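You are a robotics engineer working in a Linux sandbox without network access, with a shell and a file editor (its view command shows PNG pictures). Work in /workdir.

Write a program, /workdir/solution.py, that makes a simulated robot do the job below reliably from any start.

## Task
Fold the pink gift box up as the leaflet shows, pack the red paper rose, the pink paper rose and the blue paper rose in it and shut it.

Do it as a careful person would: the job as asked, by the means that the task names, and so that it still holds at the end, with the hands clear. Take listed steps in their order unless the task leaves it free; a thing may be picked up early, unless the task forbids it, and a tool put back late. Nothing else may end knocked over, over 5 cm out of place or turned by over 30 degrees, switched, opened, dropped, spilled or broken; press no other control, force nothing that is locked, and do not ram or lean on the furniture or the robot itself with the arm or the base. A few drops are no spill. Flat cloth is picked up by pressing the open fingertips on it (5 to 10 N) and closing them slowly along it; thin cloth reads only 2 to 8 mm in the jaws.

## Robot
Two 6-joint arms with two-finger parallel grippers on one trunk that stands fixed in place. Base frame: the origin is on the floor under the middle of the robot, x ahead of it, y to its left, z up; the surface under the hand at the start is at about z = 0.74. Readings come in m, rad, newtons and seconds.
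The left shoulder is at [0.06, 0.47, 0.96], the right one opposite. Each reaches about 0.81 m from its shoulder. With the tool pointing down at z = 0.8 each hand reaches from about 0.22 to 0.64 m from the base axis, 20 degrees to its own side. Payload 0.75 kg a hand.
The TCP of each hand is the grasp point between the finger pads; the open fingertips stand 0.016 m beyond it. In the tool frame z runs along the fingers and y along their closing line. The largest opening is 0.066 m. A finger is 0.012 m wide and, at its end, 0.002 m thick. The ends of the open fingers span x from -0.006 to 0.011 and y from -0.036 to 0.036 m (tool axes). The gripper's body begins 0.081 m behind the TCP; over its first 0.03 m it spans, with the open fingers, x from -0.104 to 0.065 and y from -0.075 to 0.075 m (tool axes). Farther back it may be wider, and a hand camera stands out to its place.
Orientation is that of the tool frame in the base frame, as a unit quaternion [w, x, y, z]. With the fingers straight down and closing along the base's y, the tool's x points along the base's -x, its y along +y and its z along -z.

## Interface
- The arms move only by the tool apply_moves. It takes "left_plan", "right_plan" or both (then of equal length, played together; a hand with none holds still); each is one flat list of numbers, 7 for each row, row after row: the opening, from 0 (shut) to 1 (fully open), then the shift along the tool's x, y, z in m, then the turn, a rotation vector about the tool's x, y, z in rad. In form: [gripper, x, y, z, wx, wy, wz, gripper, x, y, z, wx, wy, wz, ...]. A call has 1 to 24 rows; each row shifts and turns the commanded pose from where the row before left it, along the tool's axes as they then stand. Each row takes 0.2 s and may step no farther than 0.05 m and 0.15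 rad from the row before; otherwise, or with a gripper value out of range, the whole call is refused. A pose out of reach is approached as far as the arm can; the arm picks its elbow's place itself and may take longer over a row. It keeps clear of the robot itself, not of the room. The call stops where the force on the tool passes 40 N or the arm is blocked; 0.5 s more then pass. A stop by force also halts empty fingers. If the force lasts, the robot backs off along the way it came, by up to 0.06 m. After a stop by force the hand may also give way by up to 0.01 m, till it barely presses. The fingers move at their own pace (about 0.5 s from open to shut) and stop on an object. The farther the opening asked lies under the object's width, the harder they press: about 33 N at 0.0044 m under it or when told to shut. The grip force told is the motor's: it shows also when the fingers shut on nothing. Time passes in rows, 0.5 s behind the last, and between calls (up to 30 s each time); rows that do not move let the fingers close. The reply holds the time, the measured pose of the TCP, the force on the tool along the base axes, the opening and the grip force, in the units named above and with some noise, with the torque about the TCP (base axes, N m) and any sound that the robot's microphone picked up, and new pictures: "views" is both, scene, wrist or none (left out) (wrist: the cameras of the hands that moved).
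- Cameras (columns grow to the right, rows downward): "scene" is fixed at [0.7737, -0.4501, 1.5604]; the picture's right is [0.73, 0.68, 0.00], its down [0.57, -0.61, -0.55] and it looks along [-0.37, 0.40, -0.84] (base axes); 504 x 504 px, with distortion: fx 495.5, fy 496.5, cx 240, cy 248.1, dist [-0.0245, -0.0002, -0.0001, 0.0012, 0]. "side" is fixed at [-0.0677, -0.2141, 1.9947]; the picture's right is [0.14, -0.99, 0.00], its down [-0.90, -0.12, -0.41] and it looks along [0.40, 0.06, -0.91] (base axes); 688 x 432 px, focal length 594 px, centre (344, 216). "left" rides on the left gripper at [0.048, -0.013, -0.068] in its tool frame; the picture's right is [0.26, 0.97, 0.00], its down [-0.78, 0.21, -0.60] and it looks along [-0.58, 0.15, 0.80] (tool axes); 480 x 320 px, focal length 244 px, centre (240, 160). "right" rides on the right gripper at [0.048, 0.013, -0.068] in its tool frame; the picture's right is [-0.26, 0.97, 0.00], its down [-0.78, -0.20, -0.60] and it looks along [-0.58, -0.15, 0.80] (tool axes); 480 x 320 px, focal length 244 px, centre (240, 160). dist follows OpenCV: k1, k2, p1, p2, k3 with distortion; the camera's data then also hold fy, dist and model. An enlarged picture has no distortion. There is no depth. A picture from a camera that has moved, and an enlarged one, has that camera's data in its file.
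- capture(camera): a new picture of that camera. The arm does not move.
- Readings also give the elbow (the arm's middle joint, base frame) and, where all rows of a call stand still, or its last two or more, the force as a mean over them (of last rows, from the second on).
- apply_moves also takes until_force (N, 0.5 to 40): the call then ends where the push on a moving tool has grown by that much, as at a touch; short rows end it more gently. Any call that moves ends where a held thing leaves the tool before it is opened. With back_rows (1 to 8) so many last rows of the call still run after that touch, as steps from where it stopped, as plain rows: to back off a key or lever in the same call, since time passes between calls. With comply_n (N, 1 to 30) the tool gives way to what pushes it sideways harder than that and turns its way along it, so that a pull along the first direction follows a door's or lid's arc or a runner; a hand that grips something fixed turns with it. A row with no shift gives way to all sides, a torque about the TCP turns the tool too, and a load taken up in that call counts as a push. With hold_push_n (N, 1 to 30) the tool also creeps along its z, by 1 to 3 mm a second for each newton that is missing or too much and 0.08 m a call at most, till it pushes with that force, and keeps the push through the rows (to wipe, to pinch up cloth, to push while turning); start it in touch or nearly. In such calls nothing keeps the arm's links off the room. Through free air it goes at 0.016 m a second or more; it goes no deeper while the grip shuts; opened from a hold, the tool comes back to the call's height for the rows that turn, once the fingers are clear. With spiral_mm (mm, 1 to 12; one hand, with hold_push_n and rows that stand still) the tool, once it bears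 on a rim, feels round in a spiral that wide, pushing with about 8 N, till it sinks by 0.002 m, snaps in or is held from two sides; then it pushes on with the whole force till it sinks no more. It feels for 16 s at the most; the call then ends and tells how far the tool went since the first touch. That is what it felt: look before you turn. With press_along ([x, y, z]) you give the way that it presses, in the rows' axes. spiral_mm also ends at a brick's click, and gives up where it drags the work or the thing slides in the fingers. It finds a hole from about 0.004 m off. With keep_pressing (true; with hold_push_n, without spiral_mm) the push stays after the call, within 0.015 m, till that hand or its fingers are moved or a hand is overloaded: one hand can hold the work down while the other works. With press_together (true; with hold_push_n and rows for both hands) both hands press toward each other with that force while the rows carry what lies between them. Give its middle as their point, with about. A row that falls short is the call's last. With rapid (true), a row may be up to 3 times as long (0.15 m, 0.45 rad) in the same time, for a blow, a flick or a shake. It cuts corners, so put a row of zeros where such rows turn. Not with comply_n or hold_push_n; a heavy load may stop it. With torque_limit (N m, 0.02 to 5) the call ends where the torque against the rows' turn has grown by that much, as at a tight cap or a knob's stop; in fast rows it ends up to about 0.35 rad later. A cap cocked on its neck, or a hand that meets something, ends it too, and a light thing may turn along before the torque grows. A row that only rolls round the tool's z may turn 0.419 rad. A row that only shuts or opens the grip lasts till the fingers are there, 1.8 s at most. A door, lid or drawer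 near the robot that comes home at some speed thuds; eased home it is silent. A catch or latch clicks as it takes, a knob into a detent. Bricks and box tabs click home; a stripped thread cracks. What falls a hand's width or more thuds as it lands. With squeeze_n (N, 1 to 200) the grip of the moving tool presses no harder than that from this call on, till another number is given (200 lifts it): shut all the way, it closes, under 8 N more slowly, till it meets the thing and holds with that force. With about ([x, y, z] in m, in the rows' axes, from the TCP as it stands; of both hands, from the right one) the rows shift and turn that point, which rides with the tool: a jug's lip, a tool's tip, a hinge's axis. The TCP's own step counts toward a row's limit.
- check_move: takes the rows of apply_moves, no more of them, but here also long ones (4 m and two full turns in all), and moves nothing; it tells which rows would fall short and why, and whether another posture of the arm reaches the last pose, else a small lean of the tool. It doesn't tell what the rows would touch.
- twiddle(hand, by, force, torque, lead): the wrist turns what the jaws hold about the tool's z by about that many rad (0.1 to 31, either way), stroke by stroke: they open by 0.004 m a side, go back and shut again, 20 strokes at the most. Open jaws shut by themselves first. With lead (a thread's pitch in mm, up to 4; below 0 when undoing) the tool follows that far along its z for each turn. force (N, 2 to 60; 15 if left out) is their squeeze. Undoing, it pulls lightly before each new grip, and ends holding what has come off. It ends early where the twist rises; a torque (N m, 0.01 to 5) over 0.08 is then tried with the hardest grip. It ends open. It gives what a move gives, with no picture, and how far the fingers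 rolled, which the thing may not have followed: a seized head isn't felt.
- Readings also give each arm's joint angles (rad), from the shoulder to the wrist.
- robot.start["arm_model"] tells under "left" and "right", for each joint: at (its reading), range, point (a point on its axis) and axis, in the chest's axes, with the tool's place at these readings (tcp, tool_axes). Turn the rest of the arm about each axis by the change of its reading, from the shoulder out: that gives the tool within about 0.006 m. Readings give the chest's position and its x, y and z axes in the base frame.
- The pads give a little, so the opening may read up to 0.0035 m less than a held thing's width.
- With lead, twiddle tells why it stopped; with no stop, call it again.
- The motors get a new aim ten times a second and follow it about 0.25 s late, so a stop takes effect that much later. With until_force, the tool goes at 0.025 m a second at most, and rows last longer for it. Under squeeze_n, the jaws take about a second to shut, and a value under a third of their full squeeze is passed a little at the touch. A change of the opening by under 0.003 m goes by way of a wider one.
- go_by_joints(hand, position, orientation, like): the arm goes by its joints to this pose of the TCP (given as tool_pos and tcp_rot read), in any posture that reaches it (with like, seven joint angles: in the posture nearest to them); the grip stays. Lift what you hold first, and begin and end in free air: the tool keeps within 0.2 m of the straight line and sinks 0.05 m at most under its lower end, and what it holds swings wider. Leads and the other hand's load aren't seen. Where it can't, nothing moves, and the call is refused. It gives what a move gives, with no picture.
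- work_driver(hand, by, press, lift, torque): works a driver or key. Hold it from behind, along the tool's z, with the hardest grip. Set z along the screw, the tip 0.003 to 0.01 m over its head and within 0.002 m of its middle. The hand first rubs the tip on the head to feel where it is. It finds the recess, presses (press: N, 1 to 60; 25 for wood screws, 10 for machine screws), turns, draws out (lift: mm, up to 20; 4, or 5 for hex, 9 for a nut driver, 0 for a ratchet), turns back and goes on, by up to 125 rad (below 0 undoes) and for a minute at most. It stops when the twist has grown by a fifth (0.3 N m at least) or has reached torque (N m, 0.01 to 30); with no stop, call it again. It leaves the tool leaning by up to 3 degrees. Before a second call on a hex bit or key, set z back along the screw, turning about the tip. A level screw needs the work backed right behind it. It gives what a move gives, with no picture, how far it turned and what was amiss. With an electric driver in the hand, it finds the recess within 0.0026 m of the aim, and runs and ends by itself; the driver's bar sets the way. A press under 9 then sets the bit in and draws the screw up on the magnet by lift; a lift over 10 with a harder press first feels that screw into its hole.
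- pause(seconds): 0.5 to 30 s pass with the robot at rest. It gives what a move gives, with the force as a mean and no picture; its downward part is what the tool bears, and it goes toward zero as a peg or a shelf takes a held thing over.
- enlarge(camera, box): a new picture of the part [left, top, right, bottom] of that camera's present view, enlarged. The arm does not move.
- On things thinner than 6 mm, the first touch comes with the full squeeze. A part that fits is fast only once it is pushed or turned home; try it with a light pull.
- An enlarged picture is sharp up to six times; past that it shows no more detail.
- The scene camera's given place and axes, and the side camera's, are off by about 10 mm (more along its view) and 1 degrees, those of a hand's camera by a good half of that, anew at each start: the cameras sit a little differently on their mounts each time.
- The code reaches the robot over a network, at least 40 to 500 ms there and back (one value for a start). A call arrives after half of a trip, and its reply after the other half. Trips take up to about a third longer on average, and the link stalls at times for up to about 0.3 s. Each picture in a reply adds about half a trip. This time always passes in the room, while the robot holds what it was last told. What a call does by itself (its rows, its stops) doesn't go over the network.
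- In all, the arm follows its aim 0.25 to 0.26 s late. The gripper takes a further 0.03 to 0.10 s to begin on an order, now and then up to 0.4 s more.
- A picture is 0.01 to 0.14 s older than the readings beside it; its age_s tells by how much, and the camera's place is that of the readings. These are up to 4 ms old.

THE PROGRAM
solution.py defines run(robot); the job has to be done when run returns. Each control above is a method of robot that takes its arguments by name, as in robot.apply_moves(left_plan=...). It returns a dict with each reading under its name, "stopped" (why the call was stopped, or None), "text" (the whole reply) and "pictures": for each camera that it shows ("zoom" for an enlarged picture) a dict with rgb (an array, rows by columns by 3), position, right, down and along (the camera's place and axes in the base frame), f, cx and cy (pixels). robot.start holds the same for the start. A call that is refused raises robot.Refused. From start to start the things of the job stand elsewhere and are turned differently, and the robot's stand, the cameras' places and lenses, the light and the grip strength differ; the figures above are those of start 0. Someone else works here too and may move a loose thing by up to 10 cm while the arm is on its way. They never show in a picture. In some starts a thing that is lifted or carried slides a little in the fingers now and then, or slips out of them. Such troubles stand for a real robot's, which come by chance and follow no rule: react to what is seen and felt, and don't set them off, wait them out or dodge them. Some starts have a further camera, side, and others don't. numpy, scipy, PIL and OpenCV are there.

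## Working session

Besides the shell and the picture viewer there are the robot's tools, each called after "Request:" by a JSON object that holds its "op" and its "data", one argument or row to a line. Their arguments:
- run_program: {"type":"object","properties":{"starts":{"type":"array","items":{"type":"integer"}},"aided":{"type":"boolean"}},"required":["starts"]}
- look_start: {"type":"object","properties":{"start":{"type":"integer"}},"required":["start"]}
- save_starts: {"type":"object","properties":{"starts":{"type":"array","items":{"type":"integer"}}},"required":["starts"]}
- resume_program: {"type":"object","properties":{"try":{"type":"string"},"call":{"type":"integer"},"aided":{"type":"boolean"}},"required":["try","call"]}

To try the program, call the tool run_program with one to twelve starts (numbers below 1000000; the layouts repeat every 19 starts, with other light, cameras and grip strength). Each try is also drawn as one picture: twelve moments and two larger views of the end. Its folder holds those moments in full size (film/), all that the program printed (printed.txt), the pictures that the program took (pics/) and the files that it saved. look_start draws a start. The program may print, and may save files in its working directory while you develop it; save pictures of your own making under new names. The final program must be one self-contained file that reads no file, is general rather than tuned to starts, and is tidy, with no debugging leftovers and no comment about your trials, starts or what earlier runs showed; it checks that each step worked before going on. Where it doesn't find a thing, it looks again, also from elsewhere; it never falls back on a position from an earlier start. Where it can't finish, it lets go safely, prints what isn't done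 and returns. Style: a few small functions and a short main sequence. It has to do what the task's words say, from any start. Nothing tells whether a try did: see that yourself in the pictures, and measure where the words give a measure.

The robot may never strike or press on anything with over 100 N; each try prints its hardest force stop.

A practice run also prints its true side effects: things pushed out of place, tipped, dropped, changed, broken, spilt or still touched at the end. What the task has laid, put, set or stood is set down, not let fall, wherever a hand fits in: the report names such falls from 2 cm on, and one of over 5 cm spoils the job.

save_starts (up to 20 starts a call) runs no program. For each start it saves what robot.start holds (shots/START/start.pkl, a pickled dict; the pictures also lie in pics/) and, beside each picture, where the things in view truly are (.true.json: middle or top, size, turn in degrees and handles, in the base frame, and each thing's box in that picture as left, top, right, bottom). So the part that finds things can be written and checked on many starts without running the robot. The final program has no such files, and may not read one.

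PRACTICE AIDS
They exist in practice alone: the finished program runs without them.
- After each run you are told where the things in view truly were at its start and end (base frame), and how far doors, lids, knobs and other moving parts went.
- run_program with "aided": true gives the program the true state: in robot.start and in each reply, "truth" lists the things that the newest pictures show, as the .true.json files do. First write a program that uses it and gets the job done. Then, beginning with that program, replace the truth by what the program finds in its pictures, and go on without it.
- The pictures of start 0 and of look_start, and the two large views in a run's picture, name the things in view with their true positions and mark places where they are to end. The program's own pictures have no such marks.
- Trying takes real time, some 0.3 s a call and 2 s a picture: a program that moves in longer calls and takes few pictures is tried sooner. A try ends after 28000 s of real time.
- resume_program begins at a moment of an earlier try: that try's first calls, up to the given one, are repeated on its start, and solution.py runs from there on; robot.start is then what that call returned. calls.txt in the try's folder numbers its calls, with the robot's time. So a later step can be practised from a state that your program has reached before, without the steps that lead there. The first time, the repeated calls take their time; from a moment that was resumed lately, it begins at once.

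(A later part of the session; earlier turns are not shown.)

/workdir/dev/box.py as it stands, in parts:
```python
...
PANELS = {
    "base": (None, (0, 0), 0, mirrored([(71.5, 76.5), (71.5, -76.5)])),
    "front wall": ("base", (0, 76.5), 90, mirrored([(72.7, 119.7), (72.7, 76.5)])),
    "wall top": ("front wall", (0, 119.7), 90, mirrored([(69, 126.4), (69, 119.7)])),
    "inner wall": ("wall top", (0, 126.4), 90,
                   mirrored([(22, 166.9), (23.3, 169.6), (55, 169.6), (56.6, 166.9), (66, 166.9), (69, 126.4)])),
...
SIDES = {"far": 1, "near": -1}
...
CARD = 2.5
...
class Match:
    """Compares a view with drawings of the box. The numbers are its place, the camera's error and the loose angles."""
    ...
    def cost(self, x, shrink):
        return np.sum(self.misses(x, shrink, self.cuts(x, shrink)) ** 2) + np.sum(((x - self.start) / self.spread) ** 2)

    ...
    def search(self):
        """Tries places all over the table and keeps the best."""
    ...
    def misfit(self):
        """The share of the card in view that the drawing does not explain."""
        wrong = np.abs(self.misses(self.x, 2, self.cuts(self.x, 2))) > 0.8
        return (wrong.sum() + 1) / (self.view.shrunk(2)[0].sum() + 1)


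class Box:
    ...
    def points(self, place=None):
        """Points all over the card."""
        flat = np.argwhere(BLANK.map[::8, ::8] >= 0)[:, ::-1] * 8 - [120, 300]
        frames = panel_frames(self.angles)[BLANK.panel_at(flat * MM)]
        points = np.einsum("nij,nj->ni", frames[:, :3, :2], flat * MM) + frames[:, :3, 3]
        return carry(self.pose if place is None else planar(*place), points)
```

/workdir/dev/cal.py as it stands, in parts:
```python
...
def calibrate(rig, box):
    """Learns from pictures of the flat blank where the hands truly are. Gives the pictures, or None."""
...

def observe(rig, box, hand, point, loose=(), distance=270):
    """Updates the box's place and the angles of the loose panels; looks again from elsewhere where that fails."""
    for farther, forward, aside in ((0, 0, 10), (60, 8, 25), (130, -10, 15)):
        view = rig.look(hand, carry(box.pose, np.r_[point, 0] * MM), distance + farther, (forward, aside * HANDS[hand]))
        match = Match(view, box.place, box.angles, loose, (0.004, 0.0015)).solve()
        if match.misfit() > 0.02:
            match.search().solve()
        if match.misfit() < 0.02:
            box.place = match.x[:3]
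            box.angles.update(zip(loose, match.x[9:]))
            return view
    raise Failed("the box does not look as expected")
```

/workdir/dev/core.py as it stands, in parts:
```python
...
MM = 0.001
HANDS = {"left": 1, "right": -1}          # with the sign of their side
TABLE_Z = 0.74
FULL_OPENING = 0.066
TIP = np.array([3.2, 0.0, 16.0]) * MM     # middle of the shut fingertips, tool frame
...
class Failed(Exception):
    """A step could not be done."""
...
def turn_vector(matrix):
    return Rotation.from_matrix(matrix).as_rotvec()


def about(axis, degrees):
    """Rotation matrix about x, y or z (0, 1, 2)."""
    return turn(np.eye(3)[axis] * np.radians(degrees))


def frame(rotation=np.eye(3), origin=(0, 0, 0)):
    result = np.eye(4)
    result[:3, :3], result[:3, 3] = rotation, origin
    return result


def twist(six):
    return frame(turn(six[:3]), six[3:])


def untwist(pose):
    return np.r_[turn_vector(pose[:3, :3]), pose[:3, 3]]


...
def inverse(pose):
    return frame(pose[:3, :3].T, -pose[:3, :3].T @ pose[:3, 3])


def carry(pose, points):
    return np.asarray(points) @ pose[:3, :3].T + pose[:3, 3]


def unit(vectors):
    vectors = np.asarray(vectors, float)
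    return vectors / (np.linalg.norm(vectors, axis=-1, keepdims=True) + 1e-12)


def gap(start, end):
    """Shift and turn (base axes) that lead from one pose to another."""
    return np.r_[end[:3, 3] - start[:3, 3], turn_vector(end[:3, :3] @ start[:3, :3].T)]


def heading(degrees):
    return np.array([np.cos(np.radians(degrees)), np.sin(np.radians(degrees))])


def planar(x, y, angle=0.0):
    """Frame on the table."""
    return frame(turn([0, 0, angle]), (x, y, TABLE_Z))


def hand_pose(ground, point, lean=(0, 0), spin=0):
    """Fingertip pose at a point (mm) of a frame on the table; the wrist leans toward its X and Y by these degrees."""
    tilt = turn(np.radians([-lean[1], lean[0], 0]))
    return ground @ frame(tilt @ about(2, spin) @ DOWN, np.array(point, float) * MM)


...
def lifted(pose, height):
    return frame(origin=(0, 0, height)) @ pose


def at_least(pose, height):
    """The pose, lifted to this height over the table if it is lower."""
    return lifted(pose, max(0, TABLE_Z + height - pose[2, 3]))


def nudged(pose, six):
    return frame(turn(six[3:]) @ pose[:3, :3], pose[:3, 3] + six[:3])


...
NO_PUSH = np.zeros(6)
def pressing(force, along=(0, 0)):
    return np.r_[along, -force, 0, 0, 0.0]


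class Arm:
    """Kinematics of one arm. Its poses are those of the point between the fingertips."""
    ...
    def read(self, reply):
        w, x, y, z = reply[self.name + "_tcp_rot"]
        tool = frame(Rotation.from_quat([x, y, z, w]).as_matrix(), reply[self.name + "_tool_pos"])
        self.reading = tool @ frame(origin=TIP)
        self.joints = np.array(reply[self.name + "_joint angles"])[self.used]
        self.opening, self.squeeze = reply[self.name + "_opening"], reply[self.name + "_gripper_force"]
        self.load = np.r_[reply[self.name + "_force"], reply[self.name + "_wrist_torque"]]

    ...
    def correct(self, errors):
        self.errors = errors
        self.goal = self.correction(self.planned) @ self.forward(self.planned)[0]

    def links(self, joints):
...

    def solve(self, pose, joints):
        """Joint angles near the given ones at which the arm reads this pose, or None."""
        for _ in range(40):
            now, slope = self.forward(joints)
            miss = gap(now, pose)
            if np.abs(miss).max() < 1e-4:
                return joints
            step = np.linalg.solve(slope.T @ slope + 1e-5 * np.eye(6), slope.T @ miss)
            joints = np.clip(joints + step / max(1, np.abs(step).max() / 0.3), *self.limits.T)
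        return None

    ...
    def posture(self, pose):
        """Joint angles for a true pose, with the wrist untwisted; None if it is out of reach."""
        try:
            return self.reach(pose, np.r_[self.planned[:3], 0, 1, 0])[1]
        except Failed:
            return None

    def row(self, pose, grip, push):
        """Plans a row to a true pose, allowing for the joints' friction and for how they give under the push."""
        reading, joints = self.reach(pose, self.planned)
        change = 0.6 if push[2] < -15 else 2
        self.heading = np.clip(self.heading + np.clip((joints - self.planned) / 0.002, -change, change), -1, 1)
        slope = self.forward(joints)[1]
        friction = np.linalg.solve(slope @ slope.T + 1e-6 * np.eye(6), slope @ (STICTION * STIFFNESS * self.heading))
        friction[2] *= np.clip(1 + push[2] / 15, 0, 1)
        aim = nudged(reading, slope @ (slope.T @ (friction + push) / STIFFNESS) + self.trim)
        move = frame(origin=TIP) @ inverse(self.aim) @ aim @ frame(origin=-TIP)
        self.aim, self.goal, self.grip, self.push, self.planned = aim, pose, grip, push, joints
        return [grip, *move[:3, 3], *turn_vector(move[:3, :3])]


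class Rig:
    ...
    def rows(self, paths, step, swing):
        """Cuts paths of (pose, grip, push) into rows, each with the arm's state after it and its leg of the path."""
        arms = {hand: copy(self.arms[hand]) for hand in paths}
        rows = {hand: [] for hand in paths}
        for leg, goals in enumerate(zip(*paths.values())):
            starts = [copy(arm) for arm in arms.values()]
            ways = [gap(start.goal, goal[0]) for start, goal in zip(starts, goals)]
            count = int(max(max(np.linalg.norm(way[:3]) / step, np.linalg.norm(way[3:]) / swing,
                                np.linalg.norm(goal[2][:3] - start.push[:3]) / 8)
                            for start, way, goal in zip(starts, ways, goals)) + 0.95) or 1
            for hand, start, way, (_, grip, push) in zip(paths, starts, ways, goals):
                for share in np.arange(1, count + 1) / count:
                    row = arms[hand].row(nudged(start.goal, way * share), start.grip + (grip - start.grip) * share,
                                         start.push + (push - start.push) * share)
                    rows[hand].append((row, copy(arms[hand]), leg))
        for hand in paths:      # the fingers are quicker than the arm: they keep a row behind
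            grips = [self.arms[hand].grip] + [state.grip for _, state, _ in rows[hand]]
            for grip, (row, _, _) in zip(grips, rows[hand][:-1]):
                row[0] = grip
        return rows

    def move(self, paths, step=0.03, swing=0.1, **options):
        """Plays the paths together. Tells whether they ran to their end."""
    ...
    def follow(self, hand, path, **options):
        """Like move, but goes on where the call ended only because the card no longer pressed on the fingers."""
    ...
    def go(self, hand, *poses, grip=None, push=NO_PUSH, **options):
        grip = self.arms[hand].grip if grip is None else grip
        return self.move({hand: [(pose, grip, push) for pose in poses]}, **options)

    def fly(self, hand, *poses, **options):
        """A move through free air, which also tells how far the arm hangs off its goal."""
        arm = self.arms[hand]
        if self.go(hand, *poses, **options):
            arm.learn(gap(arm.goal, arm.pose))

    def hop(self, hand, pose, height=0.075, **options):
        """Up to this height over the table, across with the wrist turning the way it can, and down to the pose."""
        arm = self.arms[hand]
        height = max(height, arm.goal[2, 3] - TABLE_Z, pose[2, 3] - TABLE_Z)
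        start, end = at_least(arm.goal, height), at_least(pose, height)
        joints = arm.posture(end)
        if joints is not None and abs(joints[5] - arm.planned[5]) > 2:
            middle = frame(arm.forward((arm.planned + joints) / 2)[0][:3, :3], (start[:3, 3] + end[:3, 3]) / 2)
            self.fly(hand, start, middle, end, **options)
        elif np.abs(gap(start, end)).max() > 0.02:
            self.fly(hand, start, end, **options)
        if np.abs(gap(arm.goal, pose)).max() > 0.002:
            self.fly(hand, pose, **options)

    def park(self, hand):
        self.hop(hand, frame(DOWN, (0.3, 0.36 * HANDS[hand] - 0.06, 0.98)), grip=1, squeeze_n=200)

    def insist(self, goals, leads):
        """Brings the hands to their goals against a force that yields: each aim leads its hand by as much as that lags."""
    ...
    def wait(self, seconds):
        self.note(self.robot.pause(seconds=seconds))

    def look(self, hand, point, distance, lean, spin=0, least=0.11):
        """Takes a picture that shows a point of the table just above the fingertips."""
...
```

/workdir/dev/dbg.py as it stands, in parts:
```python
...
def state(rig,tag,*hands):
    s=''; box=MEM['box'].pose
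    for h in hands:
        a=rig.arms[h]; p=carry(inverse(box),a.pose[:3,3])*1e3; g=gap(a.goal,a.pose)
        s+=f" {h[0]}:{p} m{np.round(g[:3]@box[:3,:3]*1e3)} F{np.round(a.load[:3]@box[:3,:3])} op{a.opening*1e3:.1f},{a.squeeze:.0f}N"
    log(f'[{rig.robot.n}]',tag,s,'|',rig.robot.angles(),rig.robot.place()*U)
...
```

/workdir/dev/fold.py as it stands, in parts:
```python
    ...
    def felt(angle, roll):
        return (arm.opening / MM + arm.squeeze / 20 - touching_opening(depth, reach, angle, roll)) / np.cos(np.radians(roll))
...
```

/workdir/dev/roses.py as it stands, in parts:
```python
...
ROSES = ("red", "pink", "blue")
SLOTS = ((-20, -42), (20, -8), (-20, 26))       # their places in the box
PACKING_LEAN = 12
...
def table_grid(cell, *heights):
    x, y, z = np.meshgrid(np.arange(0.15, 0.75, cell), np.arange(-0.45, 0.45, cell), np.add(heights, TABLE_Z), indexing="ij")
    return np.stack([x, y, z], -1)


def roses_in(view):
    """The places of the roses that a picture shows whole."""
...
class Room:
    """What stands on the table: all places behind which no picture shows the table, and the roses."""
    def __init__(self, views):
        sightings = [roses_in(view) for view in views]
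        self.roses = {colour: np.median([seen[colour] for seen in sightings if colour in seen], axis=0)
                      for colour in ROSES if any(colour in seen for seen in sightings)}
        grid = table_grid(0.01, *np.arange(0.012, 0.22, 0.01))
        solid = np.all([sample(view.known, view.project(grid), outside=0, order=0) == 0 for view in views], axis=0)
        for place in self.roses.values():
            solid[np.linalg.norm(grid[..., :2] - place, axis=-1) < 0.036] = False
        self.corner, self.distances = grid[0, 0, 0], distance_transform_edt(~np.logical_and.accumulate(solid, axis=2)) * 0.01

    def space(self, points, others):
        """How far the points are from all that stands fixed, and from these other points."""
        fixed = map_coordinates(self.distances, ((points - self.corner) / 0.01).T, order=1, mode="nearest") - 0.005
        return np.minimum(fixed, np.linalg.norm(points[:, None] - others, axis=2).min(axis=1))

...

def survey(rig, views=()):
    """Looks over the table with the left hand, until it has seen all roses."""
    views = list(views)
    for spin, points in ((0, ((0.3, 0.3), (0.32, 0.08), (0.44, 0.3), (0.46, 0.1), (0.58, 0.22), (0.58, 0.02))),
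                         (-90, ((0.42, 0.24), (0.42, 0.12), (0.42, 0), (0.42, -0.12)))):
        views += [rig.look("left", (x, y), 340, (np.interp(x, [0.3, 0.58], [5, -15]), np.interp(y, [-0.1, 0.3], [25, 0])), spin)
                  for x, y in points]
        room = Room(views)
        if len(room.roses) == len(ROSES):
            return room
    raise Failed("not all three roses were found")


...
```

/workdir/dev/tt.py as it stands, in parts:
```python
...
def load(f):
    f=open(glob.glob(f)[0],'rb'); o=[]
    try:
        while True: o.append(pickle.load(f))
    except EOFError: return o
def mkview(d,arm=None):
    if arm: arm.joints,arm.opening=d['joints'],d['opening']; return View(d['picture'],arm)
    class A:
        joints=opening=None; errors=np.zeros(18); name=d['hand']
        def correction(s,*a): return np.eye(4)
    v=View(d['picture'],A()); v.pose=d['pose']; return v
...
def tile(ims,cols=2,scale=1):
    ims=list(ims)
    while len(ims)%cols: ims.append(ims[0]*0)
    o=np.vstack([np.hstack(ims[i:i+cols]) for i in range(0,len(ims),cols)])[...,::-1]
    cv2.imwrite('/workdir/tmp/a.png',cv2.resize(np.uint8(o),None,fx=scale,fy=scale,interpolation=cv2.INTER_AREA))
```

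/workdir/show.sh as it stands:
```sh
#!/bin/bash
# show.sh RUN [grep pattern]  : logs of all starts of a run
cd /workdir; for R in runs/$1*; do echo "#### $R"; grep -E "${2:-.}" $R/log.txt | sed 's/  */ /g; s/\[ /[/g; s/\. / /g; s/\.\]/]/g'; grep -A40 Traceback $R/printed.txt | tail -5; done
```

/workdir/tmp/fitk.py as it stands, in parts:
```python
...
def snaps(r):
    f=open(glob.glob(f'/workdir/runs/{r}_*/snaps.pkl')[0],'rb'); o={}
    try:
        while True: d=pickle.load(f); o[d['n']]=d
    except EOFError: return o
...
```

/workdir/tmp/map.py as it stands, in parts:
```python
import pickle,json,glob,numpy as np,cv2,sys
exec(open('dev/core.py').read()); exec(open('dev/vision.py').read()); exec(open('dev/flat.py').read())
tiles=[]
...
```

View /workdir/tmp/a.png

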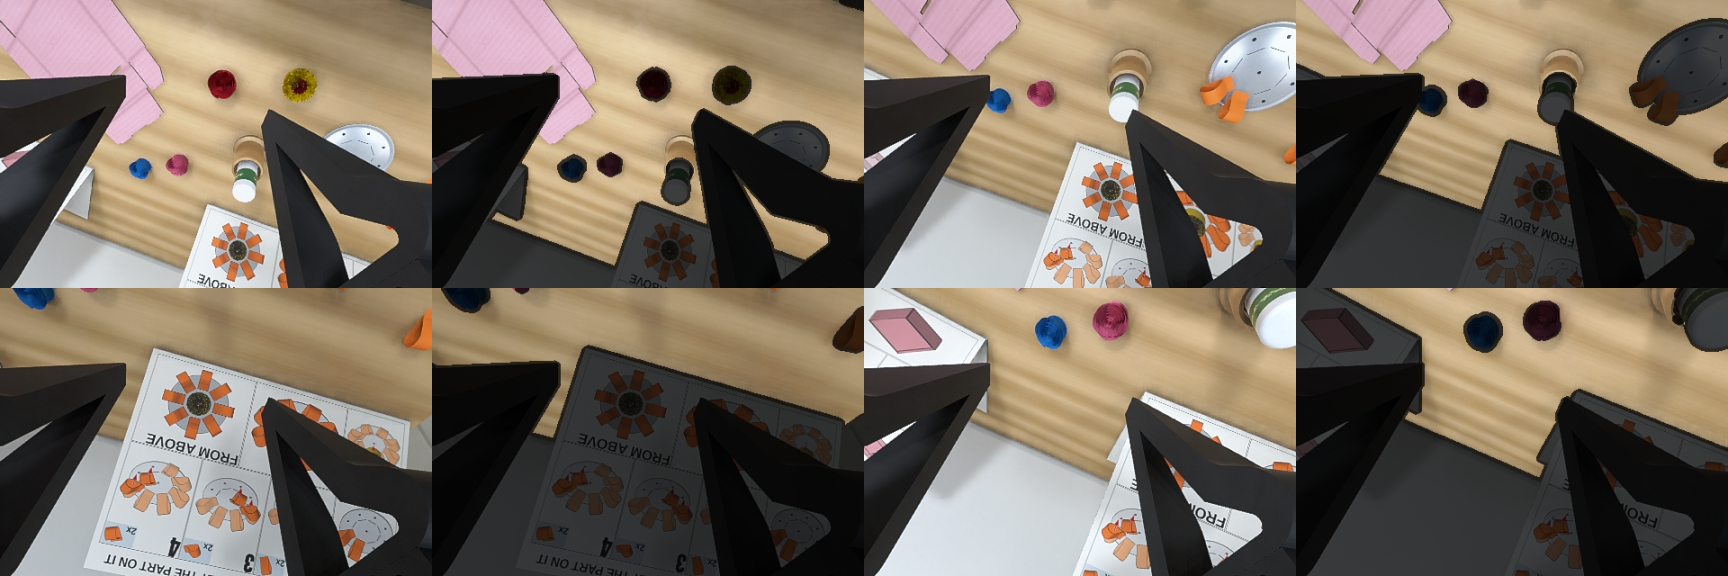

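```bash
cd /workdir; python3 - <<'E'
s=open('dev/core.py').read()
s=s.replace('''            joints = np.clip(joints + step / max(1, np.abs(step).max() / 0.3), *self.limits.T)
        return None''','''            joints = np.clip(joints + step / max(1, np.abs(step).max() / 0.3), *self.limits.T)
        return joints if np.abs(miss).max() < 1e-3 else None''')
s=s.replace('''        move = frame(origin=TIP) @ inverse(self.aim) @ aim @ frame(origin=-TIP)
        self.aim, self.goal, self.grip, self.push, self.planned = aim, pose, grip, push, joints
        return [grip, *move[:3, 3], *turn_vector(move[:3, :3])]''','''        move = untwist(frame(origin=TIP) @ inverse(self.aim) @ aim @ frame(origin=-TIP))
        move /= max(1, np.linalg.norm(move[:3]) / 0.149, np.linalg.norm(move[3:]) / 0.049)
        self.aim = self.aim @ frame(origin=-TIP) @ twist(move) @ frame(origin=TIP)
        self.goal, self.grip, self.push, self.planned = pose, grip, push, joints
        return [float(np.clip(grip, 0, 1)), *move[3:], *move[:3]]''')
s=s.replace('''            grips = [self.arms[hand].grip] + [state.grip for _, state, _ in rows[hand]]''','''            grips = [self.arms[hand].grip] + [row[0] for row, _, _ in rows[hand]]''')
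a=s.index('    def hop(self'); b=s.index('    def park(')
s=s[:a]+'''    def hop(self, hand, pose, height=0.075, **options):
        """Up to this height over the table, across (by way of the joints if the wrist has far to turn) and down."""
        arm = self.arms[hand]
        height = max(height, arm.goal[2, 3] - TABLE_Z, pose[2, 3] - TABLE_Z)
        start, end = at_least(arm.goal, height), at_least(pose, height)
        first, last = arm.reach(start, arm.planned)[1], arm.posture(end)
        if last is None:
            raise Failed(f"the {hand} arm does not reach {np.round(end[:3, 3], 3)}")
        between = [arm.true_pose(joints) for joints in np.linspace(first, last, 6)[1:-1]] if np.abs(last - first)[3:].max() > 1 else []
        if np.abs(gap(start, end)).max() > 0.02:
            self.fly(hand, start, *(at_least(middle, height - 0.01) for middle in between), end, **options)
        if np.abs(gap(arm.goal, pose)).max() > 0.002:
            self.fly(hand, pose, **options)

'''+s[b:]
s=s.replace('''        self.goal = self.correction(self.planned) @ self.forward(self.planned)[0]
''','''        self.goal = self.true_pose(self.planned)
''')
s=s.replace('''    def solve(self, pose, joints):''','''    def true_pose(self, joints):
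        return self.correction(joints) @ self.forward(joints)[0]

    def solve(self, pose, joints):''')
open('dev/core.py','w').write(s)

s=open('dev/roses.py').read()
s=s.replace('''        for place in self.roses.values():
            solid[np''','''        solid[..., :7] |= solid[..., 7:9].all(axis=2, keepdims=True)       # a wooden foot looks like the table
        for place in self.roses.values():
            solid[np''')
a=s.index('def survey('); 
s=s[:a]+'''def look_left(rig, point, distance, spin=0):
    """A picture of a point anywhere on the table, from the left hand."""
    lean = np.interp(point[0], [0.33, 0.62], [5, -20]), np.interp(point[1], [-0.1, 0.3], [28, 0])
    return rig.look("left", point, distance, lean, spin, least=0.135)


def survey(rig, views=()):
    """Looks over the table, and again from nearer if a rose is missing."""
    views = list(views)
    rig.park("right")
    for distance in (350, 260):
        views += [look_left(rig, point, distance) for point in ((0.3, 0.3), (0.32, 0.08), (0.46, 0.08), (0.58, 0), (0.58, 0.22), (0.44, 0.3))]
        views += [look_left(rig, (0.43, y), distance, -90) for y in (0.28, 0.18, 0.08, -0.03)]
        room = Room(views)
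        if len(room.roses) == len(ROSES):
            return room
    raise Failed("not all three roses were found")


def sight_rose(rig, room, colour):
    """A close look at where the rose should be; where it is not, a search."""
    for distance in (230, 370, 230, None, 230):
        seen = roses_in(look_left(rig, room.roses[colour], distance)) if distance else survey(rig).roses
        moved = colour not in seen or np.linalg.norm(seen[colour] - room.roses[colour]) > 0.04
        room.roses.update(seen)
        if distance == 230 and not moved:
            return
    raise Failed(f"the {colour} rose was not found")


def rose_pose(place, lean, toward, height=7):
    """The wrist leans toward this direction; the fingers close across it."""
    return hand_pose(planar(*place, np.radians(toward)), (0, 0, height), (lean, 0), 180)


def best_grasp(arm, room, box, colour, place, lean):
    """The clearance and the pose of the roomiest hold, with this lean, of a rose at this place."""
    options = [(-1, 0, None)]
    for toward in range(20, 240, 12):
        pose = rose_pose(place, lean, toward * HANDS[arm.name])
        joints = [arm.posture(lifted(pose, height)) for height in (-0.008, 0.1)]
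        if all(angles is not None and angles[4] > 0.3 and abs(angles[5]) < 2.2 for angles in joints):
            options.append((min(room.clearance(pose, box, colour), 0.02), -abs(toward - 110), pose))
    return max(options, key=lambda option: option[:2])[::2]


def holds_rose(arm):
    return 0.026 < arm.opening < 0.048


def grip_rose(rig, hand, pose):
    rig.hop(hand, lifted(pose, 0.04), 0.135, grip=1)
    rig.fly(hand, pose)
    rig.go(hand, pose, grip=0, squeeze_n=5)
    for _ in range(4):
        before = rig.arms[hand].opening
        rig.wait(0.5)
        if before - rig.arms[hand].opening < 0.0005:
            break


def carry_rose(rig, hand, room, box, colour, start, end, least=0.045):
    """Takes the rose at one pose and sets it down at the other, as low as the way allows. Tells whether it arrived."""
    arm = rig.arms[hand]
    way = [nudged(start, gap(start, end) * share) for share in np.linspace(0, 1, 20)]
    height = next((height for height in (least, 0.07, 0.095) if min(room.clearance(at_least(pose, height), box, colour) for pose in way) > 0.008), 0.14)
    grip_rose(rig, hand, start)
    for pose in (at_least(start, height), at_least(end, height), lifted(end, 0.008), end):
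        if holds_rose(arm):
            (rig.go if pose is end else rig.fly)(hand, pose, step=0.02)
    arrived = holds_rose(arm)
    rig.go(hand, arm.goal, grip=(arm.opening + 0.009) / FULL_OPENING if arrived else 0.7, squeeze_n=200)
    rig.go(hand, at_least(arm.goal, 0.1))
    if arrived:
        room.roses[colour] = end[:2, 3]
    return arrived


def nearest(points, others):
    """For each point, the level distance to the nearest of the others."""
    return np.linalg.norm(np.atleast_2d(points)[:, None, :2] - others[:, :2], axis=2).min(axis=1)


def move_rose(rig, room, box, colour, taboo):
    """Takes a rose to a free spot away from the taboo points. One that only the right hand reaches is passed on to the left."""
    place = room.roses[colour]
    grasps = [(*best_grasp(rig.arms[hand], room, box, colour, place, lean), hand, lean)
              for hand, lean in product(HANDS, (PACKING_LEAN, 24, 34, 42))]
    _, start, hand, lean = max(grasps, key=lambda grasp: min(grasp[0], 0.006))
    if start is None:
        raise Failed(f"the {colour} rose is out of reach")
    taboo, margin, next_lean = (taboo, 0.07, PACKING_LEAN) if hand == "left" else (box.points(), 0.04, 34)
    others = np.array([(*other, TABLE_Z + 0.02) for name, other in room.roses.items() if name != colour])
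    spots = table_grid(0.015, 0.02).reshape(-1, 3)
    spots = spots[(spots[:, 0] > 0.27) & (room.space(spots, others) > 0.05)]
    for arm, arm_lean in ((rig.arms[hand], lean), (rig.arms["left"], next_lean)):
        spots = spots[nearest(spots, arm.points[:1]) < 0.565 + 0.2 * np.sin(np.radians(arm_lean))]
    spots = spots[nearest(spots, taboo) > margin]
    costs = nearest(spots, place[None]) - 6 * np.minimum(room.space(spots, others), 0.085)
    for spot in spots[np.argsort(costs)][:60, :2]:
        clearance, end = best_grasp(rig.arms[hand], room, box, colour, spot, lean)
        if clearance > 0.008 and best_grasp(rig.arms["left"], room, box, colour, spot, next_lean)[0] > 0.008:
            if hand == "right":
                rig.park("left")
            carry_rose(rig, hand, room, box, colour, start, end)
            return rig.park("right")
    raise Failed(f"there is no free spot for the {colour} rose")


def clear_roses(rig, room, box):
    """Moves the roses that lie where the box is to be dragged and folded, or too far off to be packed."""
    turns = [(*SIDES_PLACE[:2], angle) for angle in np.linspace(box.place[2], 0, 4)]
    path, work = (np.concatenate([box.points(place)[::3] for place in places])
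                  for places in (np.linspace(box.place, SIDES_PLACE, 8), turns + [FRONT_PLACE, LID_PLACE]))

    def misplaced(colour):
        place = room.roses[colour]
        return (nearest(place, path) < 0.035 or nearest(place, work) < 0.056
                or best_grasp(rig.arms["left"], room, box, colour, place, PACKING_LEAN)[0] < 0.002)
    for colour in sorted(ROSES, key=lambda colour: -room.roses[colour][1]):
        for _ in range(5):
            if misplaced(colour):
                sight_rose(rig, room, colour)
            if not misplaced(colour):
                break
            move_rose(rig, room, box, colour, np.r_[path, work])
    rig.park("left")
'''
open('dev/roses.py','w').write(s)

s=open('dev/cal.py').read()
a=s.index('def observe(')
s=s[:a]+'''def observe(rig, box, hand, point, loose=(), distance=270, guesses=()):
    """Updates the box's place and the angles of the loose panels, for which there may be several guesses.

    Where the picture fits none, it looks again from elsewhere."""
    starts = [box.angles] + [{**box.angles, **dict(zip(loose, guess))} for guess in guesses]
    for farther, forward, aside in ((0, 0, 12), (60, 8, 25), (130, -10, 15)):
        view = rig.look(hand, carry(box.pose, np.r_[point, 0] * MM), distance + farther, (forward, aside * HANDS[hand]))
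        match = min((Match(view, box.place, angles, loose, (0.004, 0.0015)).solve() for angles in starts), key=lambda match: match.cost(match.x, 1))
        if match.misfit() > 0.02:
            match.search().solve()
        if match.misfit() < 0.02:
            box.place = match.x[:3]
            box.angles.update(zip(loose, match.x[9:]))
            return view
    raise Failed("the box does not look as expected")
'''
open('dev/cal.py','w').write(s)
E
cat > dev/moves.py <<'E'


# ---------------------------------------------------------------- moving and holding the box

# where the box lies while its sides, its front and its lid are folded: there both hands reach what they must
SIDES_PLACE, FRONT_PLACE, LID_PLACE = (0.372, -0.065, 0), (0.345, -0.035, 0), (0.375, -0.03, 0)


def drag(rig, box, target):
    """Slides the flat blank over the table with the open fingertips on its base."""
    def at(place, push=NO_PUSH, height=CARD):
        return hand_pose(planar(*place), (0, 0, height)), 1, push
    way = target - box.place
    pulling = pressing(18, 5 * unit(way[:2]) * min(1, np.linalg.norm(way[:2]) / 0.02))
    rig.hop("right", at(box.place, height=55)[0], grip=1)
    rig.fly("right", at(box.place, height=9)[0])
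    rig.move({"right": [at(box.place), at(box.place, pressing(18)), at(box.place + 0.1 * way, pulling), at(target, pulling),
                        at(target, pressing(12)), at(target, pressing(4)), at(target, height=6), at(target, height=60)]},
             step=0.012, swing=0.04)
    box.place = np.array(target)


def shift(rig, box, target):
    """Slides and turns the box by its raised far side."""
    angle = box.angles["far side"]

    def at(place, lift=0):
        return hand_pose(planar(*place), (71.5 + 23 * np.cos(np.radians(angle)), -20, 24 + lift), (90 - angle, 0), 90)
    rig.hop("right", at(box.place, 40), grip=0.45)
    rig.fly("right", at(box.place))
    rig.go("right", at(box.place), grip=0)
    rig.go("right", at(box.place, 2), at(target, 2), step=0.015, swing=0.05)
    rig.go("right", at(target), grip=0.45)
    rig.go("right", at(target, 55))
    box.place = np.array(target)


def hold(rig, hand, box, point, lean, height=CARD, push=pressing(20)):
    """Presses the box on the table with the shut fingers, leaning toward the hand's own side."""
    def at(lift):
        return hand_pose(box.pose, (*point, height + 0.5 + lift), (0, HANDS[hand] * lean), HANDS[hand] * 90)
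    rig.hop(hand, at(25 if height > CARD else 47), 0.09, grip=0)
    rig.fly(hand, at(6))
    rig.move({hand: [(at(0), 0, NO_PUSH), (at(0), 0, push)]})


def let_go(rig, hand):
    pose = rig.arms[hand].goal
    rig.go(hand, lifted(pose, 0.004), lifted(pose, 0.08))


# ---------------------------------------------------------------- raising a flat panel
# One fingertip presses the card down behind the crease. The other pinches the panel's edge, lifts it as the hand
# rolls, and then bends it far over as the fingers close, because the crease springs back by two fifths.

SEATED = -2.6       # the roll at which the outer fingertip stands on the table


def straddle(hinge, spin, back, roll, opening, force=0, lift=0, pinch=0):
    """The inner fingertip stands on the card, back mm behind the hinge; the hand is rolled inward about it."""
    inner = np.array([-back, 0, CARD + lift])
    pose = hand_pose(hinge, inner + about(1, -roll)[:, 0] * (opening / 2 + 1.4), (-roll, 0), spin)
    down = np.array([0, 0, -force])
    return pose, np.clip((opening - pinch) / 66, 0, 1), np.r_[down, np.cross(carry(hinge, inner * MM) - pose[:3, 3], down)]


def panel_edge(depth, back, angle):
    """The panel's outer corner, seen from the inner fingertip."""
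    return [back, -CARD / 2] + depth * heading(angle) + CARD / 2 * heading(angle - 90)


def carrying_roll(depth, back, start, angle):
    """Roll that keeps the edge, met at the angle start, at the same place on the outer finger."""
    x, z = panel_edge(depth, back, start)
    up = z + x * np.radians(2.3)
    x, z = panel_edge(depth, back, angle)
    return np.degrees(np.arctan2(z, x) - np.arcsin(up / np.hypot(x, z)))


def touching_opening(depth, back, angle, roll):
    """Opening at which the outer finger touches the panel."""
    a, r = np.radians([angle, roll])
    by_edge = panel_edge(depth, back, angle) @ (heading(roll) - 0.08 * heading(roll + 90))
    by_tip = (back * np.sin(a) + CARD / 2 * (1 + np.cos(a))) / np.sin(a - r) if angle - roll > 80 else 0
    return max(by_edge, by_tip) - 1.4


def fold_steps(depth, back, start, top, most_roll):
    """Panel angles and hand rolls of a pass: the edge is first carried on the outer finger, then it slides along it."""
    roll, steps = 0, []
    for angle in np.linspace(start, top, int((top - start) / 3) + 2)[1:]:
        if angle - roll < 57:
            roll = carrying_roll(depth, back, start, angle)
            if roll > most_roll + 1:
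                break
        else:
            x, z = panel_edge(min(0.72 * depth, back - 9), back, angle)
            roll = min(most_roll, roll + 1.8, np.degrees(np.arctan2(z, x)) if angle > 120 else 90)
            x, z = panel_edge(depth, back, angle)
            if x + (z - 2) * np.tan(np.radians(roll + 4)) < 1.5:
                break
        steps.append((angle, roll))
    return steps[::-2][::-1]


def fold_pass(rig, hand, hinge, spin, depth, start, top, most_roll):
    """Bends a panel of this depth from the angle start toward top, as far as one grip takes it."""
    arm, press, flat = rig.arms[hand], 27, start < 8
    reach = back = min(46, 63 - depth * heading(start) @ [1, -0.05])
    seated = SEATED if flat else -1.1
    pinch = [5, 3.3, 2.7, 2] if flat else [3.5, 2.5, 1.5, 0] if start < 24 else [1.5, 1.5, 1, 0]

    def stance(*numbers, **more):
        return straddle(hinge, spin, back, *numbers, **more)

    def bend(steps):
        """Follows the steps and tells by how much farther than reckoned the edge was felt."""
        rig.follow(hand, [stance(roll, touching_opening(depth, reach, angle, roll), press - np.interp(angle, [100, 130], [0, 6]),
                                 pinch=np.interp(angle - roll, [15, 25, 35, 50], pinch)) for angle, roll in steps])
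        return (arm.opening / MM + arm.squeeze / 20 - touching_opening(depth, reach, *steps[-1])) / heading(steps[-1][1])[0]
    rig.hop(hand, stance(seated, 66, lift=50)[0], grip=1)
    rig.fly(hand, stance(seated, 66, lift=7)[0])
    rig.move({hand: [stance(seated, 66, lift=1), stance(seated, 66, press)]})
    press -= np.clip(arm.load[2] - 27, 0, 8)
    if start == 0 and arm.load[2] > 15:       # the touch tells the card's true height
        inner = min(carry(inverse(hinge) @ arm.pose, np.outer([1, -1], [0, arm.opening / 2, 0])), key=lambda tip: tip[0])
        arm.correct(arm.errors - np.eye(18)[11] * np.clip(inner[2] / MM - CARD, -3, 3) * MM)
    for roll in (seated, seated, -2.0, -1.2) if flat else [seated] * (2 if start < 24 else 1):
        reach += bend([(start, roll)]) * (start < 24)
    for part in filter(len, np.split(fold_steps(depth, reach, start, top, most_roll), [1, 2, 3, 5, 8] if flat else [])):
        reach += bend(part)
        angle, roll = part[-1]
        if flat and arm.squeeze < 2:
            break
    else:
        for _ in range(5 if start > 24 and top > 145 else 0):
            if arm.pose[2, 3] > arm.goal[2, 3] + 0.0025:
                rig.wait(2)
        rig.wait(3 if flat else 5)
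    opening = arm.opening / MM
    rig.follow(hand, [stance(roll, wider, 14) for wider in np.linspace(opening, 66, int((66 - opening) / 10) + 2)]
               + [stance(roll, 66, lift=4), stance(roll, 66, lift=30), stance(0, 66, lift=50)])


# ---------------------------------------------------------------- the ears and the front

def fold_ear(rig, hand, box, side, end, start):
    """Pinches the ear at a corner (given by the signs of its X and Y) and swings it far round."""
    def at(angle, height=24):
        x, y = [71.5, 73.3] + 36 * heading(90 + angle)
        return hand_pose(box.pose, (side * x, end * y, height), (0, 0), side * end * (angle - 90))
    rig.hop(hand, at(start, 65), grip=0.55)
    rig.fly(hand, at(start))
    rig.go(hand, at(start), grip=0.01)
    rig.go(hand, *map(at, np.linspace(start, 150, 11)[1:]), swing=0.14)
    rig.wait(5)
    rig.go(hand, *map(at, np.linspace(150, 88, 4)[1:]), swing=0.14)
    rig.go(hand, at(88), grip=0.35)
    rig.go(hand, at(88, 75))


def wall_point(angles, along, out=CARD / 2):
    """(Y, Z) on the inner wall, this far from its crease; the angles are those of front wall, wall top and inner wall."""
    wall, top, inner = np.cumsum(angles)
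    return [76.5, CARD / 2] + 43.2 * heading(wall) + 6.7 * heading(top) + along * heading(inner) + out * heading(inner - 90)


def front_stance(box, tip, lean, opening, finger=0, aside=0, force=0):
    """The tip of the finger toward the lid (-1) or away from it (1), or their middle (0), is at (Y, Z)."""
    middle = tip - finger * opening / 2 * heading(-lean)
    return hand_pose(box.pose, (38 * aside, *middle), (10 * aside, lean)), np.clip(opening / 66, 0, 1), pressing(force)


def raise_front(rig, box):
    """Scoops up the inner wall, pinches it, bends its crease and swings the front wall up by it."""
    bent = box.angles["wall top"] + box.angles["inner wall"]

    def scoop(bend, off=0):
        tip = wall_point((0, 3, bend - 3), 40.5) - np.interp(bend, [20, 70], [9, 15]) * heading(67) + [off, 0]
        return front_stance(box, tip, 20, 26, 1)

    def pinched(wall, lean, opening=0, force=0):
        return front_stance(box, wall_point((wall, 3, 87 - lean - wall), 25, 0), lean, opening, force=force)
    rig.hop("left", lifted(scoop(bent, 8)[0], 0.04), grip=0.4)
    rig.fly("left", scoop(bent, 8)[0])
    rig.move({"left": [scoop(bend) for bend in np.linspace(bent, 68, 6)]})
    rig.move({"left": [pinched(0, 20, 3), pinched(0, 20)]}, step=0.005)
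    rig.follow("left", [pinched(0, lean, force=14) for lean in (15, 5, -5, -15, -22)])
    rig.wait(4)
    rig.follow("left", [pinched(wall, -10) for wall in range(0, 81, 10)])
    rig.wait(4)
    rig.follow("left", [pinched(wall, -10) for wall in (70, 60, 50)] + [pinched(48, -10, 30)])
    rig.go("left", lifted(rig.arms["left"].goal, 0.05))


def roll_front(rig, box):
    """Pushes the front wall upright, rolls the inner wall over the ears and pinches the two walls together."""
    def pushing(angles, off=0):
        return front_stance(box, wall_point(angles, 28, CARD) + [off, 0], 22, 48, -1, 1)

    def rolling(slope):
        top, lean = np.interp(slope, [175, 240], [20, 50]), np.interp(slope, [185, 230], [20, 4])
        tip = wall_point((91, top, slope - 91 - top), 29, 3)
        return front_stance(box, tip, lean, (np.interp(slope, [170, 195], [90, 78]) - tip[0]) / heading(lean)[0], -1, 1)

    def closing(opening, height, force=0):
        return front_stance(box, np.array([78 - max(0, 9 - opening) / 2, height]), 3, opening, 1, 1, force)
    angles = np.array([box.angles[name] for name in FRONT])
    start, grip, _ = pushing(angles, 12)
    rig.hop("left", lifted(start, 0.04), 0.11, grip=grip)
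    rig.fly("left", start)
    rig.move({"left": [pushing(np.maximum(angles, least)) for least in ((55, 10, 48), (72, 13, 54), (90, 17, 58))]}, step=0.012)
    rig.follow("left", [rolling(slope) for slope in (175, 180, 185, 190, 195, 205, 215, 225, 232) if slope > 90 + angles[1:].sum()], step=0.012)
    rig.follow("left", [closing(*stage) for stage in ((24, 22), (22, 19), (18, 17), (12, 16), (6, 15))])
    rig.follow("left", [closing(0, 14, 4)])
    rig.wait(4)
    rig.follow("left", [closing(7.7, 17, 4)])


def lock_front(rig, box):
    """The right hand presses the wall top until the tabs click home; then both hands let go."""
    def at(y, height):
        return hand_pose(box.pose, (-50, y, height), (-12, -15), -90)
    rig.go("right", hand_pose(box.pose, (0, -30, 70), (0, -30), -90), at(-10, 70))
    rig.fly("right", at(70, 70))
    rig.fly("right", at(70, 55))
    rig.go("right", at(70, 47))
    for force in (18, 26, 31, 36):
        rig.go("right", at(70, 45), push=pressing(force))
        rig.wait(1.5)
        if rig.arms["right"].load[2] > 31:
            break
    rig.wait(3)
    rig.go("right", at(70, 48), at(70, 70), at(-40, 80))
    pose = rig.arms["left"].pose
    rig.go("left", pose, grip=0.6)
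    rig.go("left", lifted(pose, 0.06))


# ---------------------------------------------------------------- the lid

def lid_point(wall, lid, along, out=CARD / 2):
    """(Y, Z) on the lid, this far from its crease; the angles are those of the back wall and the lid."""
    return ([76.5, CARD / 2] + 43.5 * heading(wall) + along * heading(wall + lid) + out * heading(wall + lid - 90)) * [-1, 1]


def lift_lid(rig, box):
    """Pinches the flap and swings lid and back wall up as one."""
    flap, start = box.angles["flap"], max(0, box.angles["back wall"])

    def pinching(wall, opening=0):
        grip = lid_point(wall, 0, 142.7 + min(wall, 20) / 10, 0) + 21 * heading(180 - wall - flap)
        return hand_pose(box.pose, (0, *grip), (0, min(wall + flap - 88, 24))), opening / 66, NO_PUSH
    rig.hop("right", pinching(start)[0] @ frame(origin=(0, 0, -0.03)), grip=0.33)
    rig.fly("right", pinching(start)[0])
    rig.move({"right": [pinching(start)]})
    rig.follow("right", [pinching(wall) for wall in np.linspace(start, 65, 14)[1:]])
    rig.wait(4)
    rig.follow("right", [pinching(wall) for wall in (56, 48, 40)] + [pinching(37, 30)])
    rig.go("right", rig.arms["right"].goal @ frame(origin=(0, 0, -0.04)))


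def pushing_lid(box, wall, lid, overlap, off=0):
    """The shut fingers push from behind; their tips reach this far down from the lid's far end."""
    slope = wall + lid
    lean = np.interp(slope, [25, 90], [-48, -35])
    tip = lid_point(wall, lid, 142.7, CARD + off) + overlap * heading(-max(slope, 111 + lean))
    return hand_pose(box.pose, (0, *tip), (0, lean)), 0, NO_PUSH


def push_lid(rig, box, end):
    """Pushes the back wall upright and the lid to the angle end. The fingers slide up the lid, so that the wall yields first."""
    wall, lid = box.angles["back wall"], box.angles["lid"]
    first, bent = pushing_lid(box, wall, lid, 32)[0], 1.3 * lid + 8
    rig.hop("right", frame(origin=-box.pose[:3, 1] * 0.025) @ first, first[2, 3] - TABLE_Z + 0.09, grip=0)
    path = [pushing_lid(box, wall + (90 - wall) * share, lid + (bent - lid) * min(1, 3 * share), 32 - 14 * share)
            for share in np.linspace(0, 1, int((90 - wall) / 7) + 2)]
    rig.follow("right", path + [pushing_lid(box, 90, angle, 18) for angle in np.linspace(bent, max(end, bent), 8)[1:]])


def tuck_flap(rig, box):
    """The left hand cradles the lid's edge between its fingers, bends the flap in and lowers the lid; the right backs the wall."""
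    def cradling(slope, flap, opening, off=(0, 0)):
        face = lid_point(90, slope - 90, 142.7, 0) + 20 * heading(180 - slope - flap) + CARD / 2 * heading(270 - slope - flap)
        return hand_pose(box.pose, (0, *face + (opening / 2 + 0.7) * heading(138) + off), (0, 42)), opening / 66, NO_PUSH

    def backing(off=0):
        return hand_pose(box.pose, (0, -79.2 - off, 37), (0, -35)), 0, NO_PUSH

    def shutting(slope, lean, off=0, force=0):
        middle = lid_point(90, slope - 90, 130, CARD / 2 + off) + 12.7 * heading(-lean)
        return hand_pose(box.pose, (0, *middle), (0, lean)), 24 / 66, pressing(force)
    flap, pose = box.angles["flap"], rig.arms["left"].goal
    rig.go("left", lifted(pose, 0.004), frame(origin=box.pose[:3, 1] * 0.05) @ lifted(pose, 0.02))
    rig.fly("left", cradling(150, flap, 31, (60, 20))[0], cradling(150, flap, 31, (10, 22))[0], grip=31 / 66)
    rig.move({"left": [cradling(150, flap, 31), cradling(155, flap, 31)]}, step=0.01)
    rig.go("right", lifted(rig.arms["right"].goal, 0.02), lifted(backing(15)[0], 0.06))
    rig.fly("right", backing(12)[0])
    leads = {hand: np.zeros(3) for hand in HANDS}
    for stage in ((155, flap, 31), (156, 85, 31), (158, 108, 31), (160, 108, 24), (165, 108, 24), (170, 106, 24)):
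        rig.insist({"left": cradling(*stage), "right": backing()}, leads)
    rig.move({"left": [shutting(170, 42), shutting(171, 25), shutting(173, 8)], "right": [backing()] * 3}, step=0.008)
    rig.move({"left": [shutting(181, 0), shutting(181, 0, force=4)]}, step=0.006)
    rig.wait(5)
    rig.move({"left": [shutting(180, 0, 2), shutting(180, 0, 50)]})
    rig.move({"right": [backing(5), backing(30)]}, step=0.01)
    rig.go("right", lifted(backing(30)[0], 0.08))
E
cat > dev/steps.py <<'E'


# ---------------------------------------------------------------- the steps

FRONT = ("front wall", "wall top", "inner wall")
LID = ("back wall", "lid")
# hand, middle of the crease, its spin, the panel's depth, the angle to bend it to, the most roll, the angle that is enough
RAISING = {
    "far side": ("right", (71.5, 0), 90, 43.2, 168, 33, 89),
    "near side": ("right", (-71.5, 0), -90, 43.2, 168, 33, 89),
    "inner wall": ("left", (0, 123), 90, 44, 148, 23, 12),
    "far wing": ("right", (68, -203), 90, 34.4, 155, 38, 85),
    "near wing": ("right", (-68, -203), -90, 34.4, 155, 33, 85),
    "flap": ("right", (0, -262.7), 90, 34.2, 108, 38, 53),
}


def astray(box, place, slack):
    way = box.place - place
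    return np.linalg.norm(way[:2]) > slack or abs(way[2]) > 6 * slack


def settle(rig, box, place, slack=0.012):
    """Brings the box to its place by its far side, once that stands."""
    for _ in range(4):
        if box.angles["far side"] < 70 or not astray(box, place, slack):
            return
        rig.park("left")
        shift(rig, box, place)
        observe(rig, box, "right", (0, -20), ["far side"], 300)
    raise Failed("the box could not be brought within reach of both hands")


def lay_out(rig, box):
    """Drags the flat blank to where it is folded, and calibrates the arms anew there."""
    for count in range(5):
        observe(rig, box, "right", (0, -30), distance=330)
        if np.linalg.norm((box.place - SIDES_PLACE)[:2]) < 0.014:
            rig.park("right")
            return count and calibrate(rig, box)
        drag(rig, box, SIDES_PLACE)
    raise Failed("the flat box could not be brought within reach of both hands")


def raise_panel(rig, box, name, place):
    hand, crease, spin, depth, top, most_roll, enough = RAISING[name]
    loose = [name] + [ear for ear, (parent, *_) in PANELS.items() if parent == name]
    full_passes = 0
    for _ in range(10):
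        observe(rig, box, hand, np.multiply(crease, 0.9), loose)
        angle = box.angles[name] if box.angles[name] > 4 else 0
        if angle > enough - 2 * full_passes + 2 * (full_passes > 0):
            return
        if name != "far side":
            settle(rig, box, place, 0.015)
        if hand == "left":
            rig.park("right")
        fold_pass(rig, hand, box.pose @ frame(about(2, PANELS[name][2]), np.r_[crease, 0] * MM), spin, depth, angle, top, most_roll)
        full_passes += angle > 0.5 * enough
    raise Failed(f"the {name} does not stay up")


def fold_ears(rig, box, end):
    """One hand holds the box down at its other end while the other folds both ears in."""
    worker, holder, held, sign = ("left", "right", (0, -140), 1) if end == "front" else ("right", "left", (0, 100), -1)
    ears = {f"{side} {end} ear": x for side, x in SIDES.items()}
    settle(rig, box, FRONT_PLACE)
    rig.park(worker)
    hold(rig, holder, box, held, 20)
    for _ in range(6):
        observe(rig, box, worker, (0, sign * 80), [*ears, "far side", "near side"])
        ear = next((ear for ear in ears if box.angles[ear] < 68), None)
        if ear is None:
            return let_go(rig, holder)
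        fold_ear(rig, worker, box, ears[ear], sign, box.angles[ear])
        box.angles[ear] = 85
    raise Failed(f"the {end} ears do not stay in")


def fold_front(rig, box):
    """The front wall goes up; wall top and inner wall are rolled in until their tabs sit in the slots."""
    raise_panel(rig, box, "inner wall", FRONT_PLACE)
    guesses = ()
    for _ in range(7):
        if not rig.arms["right"].push.any():
            observe(rig, box, "left", (0, 70), FRONT, guesses=guesses)
            if box.angles["front wall"] > 82 and sum(box.angles[name] for name in FRONT) > 240:
                box.angles.update(dict.fromkeys([*FRONT, "far front ear", "near front ear"], 90))
                return
            settle(rig, box, FRONT_PLACE, 0.02)
            rig.park("left")
            hold(rig, "right", box, (0, -30), 30)
        observe(rig, box, "left", (0, 90), FRONT, guesses=guesses)
        if box.angles["front wall"] < 22:
            raise_front(rig, box)
            guesses = (40, 8, 41), (0, 5, 45)
        else:
            roll_front(rig, box)
            lock_front(rig, box)
            rig.park("right")
            guesses = (90, 90, 90), (63, 35, 83)
    raise Failed("the front wall does not lock")


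def raise_back_wall(rig, box):
    settle(rig, box, LID_PLACE)
    rig.park("right")
    hold(rig, "left", box, (0, -30), 30)
    observe(rig, box, "right", (0, -220), ["flap"])
    for _ in range(3):
        lift_lid(rig, box)
        observe(rig, box, "right", (0, -130), LID, 350, [(37, 0)])
        if box.angles["back wall"] > 22:
            push_lid(rig, box, 0)
            rig.wait(5)
            rig.move({"right": [pushing_lid(box, wall, 6, 18) for wall in (80, 70, 60, 48)] + [pushing_lid(box, 45, 3, 18, 20)]})
            rig.park("right")
            return let_go(rig, "left")
    raise Failed("the back wall does not stay up")


def packed(rig, room, box):
    """The roses that are seen in the box."""
    room.roses.update(roses_in(observe(rig, box, "left", (0, -10), LID, 300)))
    return [colour for colour in ROSES if np.abs(carry(inverse(box.pose), np.r_[room.roses[colour], TABLE_Z])[:2]).max() < 0.066]


def pack_roses(rig, room, box):
    for _ in range(10):
        inside = packed(rig, room, box)
        if len(inside) == len(ROSES):
            return
        colour, slot = next(pair for pair in zip(ROSES, SLOTS) if pair[0] not in inside)
        sight_rose(rig, room, colour)
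        clearance, start = best_grasp(rig.arms["left"], room, box, colour, room.roses[colour], PACKING_LEAN)
        if clearance < -0.004:
            move_rose(rig, room, box, colour, box.points())
            continue
        end = rose_pose(carry(box.pose, np.r_[slot, 0] * MM)[:2], PACKING_LEAN, 90 + np.degrees(box.place[2]), 7 + CARD)
        carry_rose(rig, "left", room, box, colour, start, end, 0.066)
    raise Failed("not all roses are in the box")


def shut_lid(rig, box):
    for _ in range(5):
        hold(rig, "left", box, (45, 73), 38, 46.5, pressing(24, -3 * box.pose[:2, 1]))
        observe(rig, box, "right", (0, -110), LID, 360)
        push_lid(rig, box, 60)
        tuck_flap(rig, box)
        rig.park("right")
        rig.wait(5)
        observe(rig, box, "left", (0, -20), LID, 360, [(88, 92), (52, 40)])
        if box.angles["back wall"] > 78 and box.angles["back wall"] + box.angles["lid"] > 173:
            return
    raise Failed("the lid does not stay shut")
E
echo "dev/core.py dev/vision.py dev/box.py dev/cal.py dev/roses.py dev/moves.py dev/steps.py" > dev/PARTS
cat > tmp/t2.py <<'E'
exec(open('/workdir/dev/tt.py').read())
ims=[]
for s in (1,4,15):
    L=load(f'runs/063_start{s}/looks.pkl'); d=load(f'runs/063_start{s}/snaps.pkl')[1]
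    arms={}
    for h in HANDS: a=arms[h]=Arm.__new__(Arm); vars(a).update(d['arms'][h])
    vs=[mkview(l,arms[l['hand']]) for l in L if l['n']<=d['n']]
    room=Room(vs); H=(room.distances==0).sum(2)[::-1,::-1]
    ims.append(cv2.applyColorMap(np.uint8(cv2.resize(np.float32(H),None,fx=5,fy=5,interpolation=0)*12),2)[...,::-1])
tile(ims,3)
E
python3 tmp/t2.py
```

```text
(no output)
```

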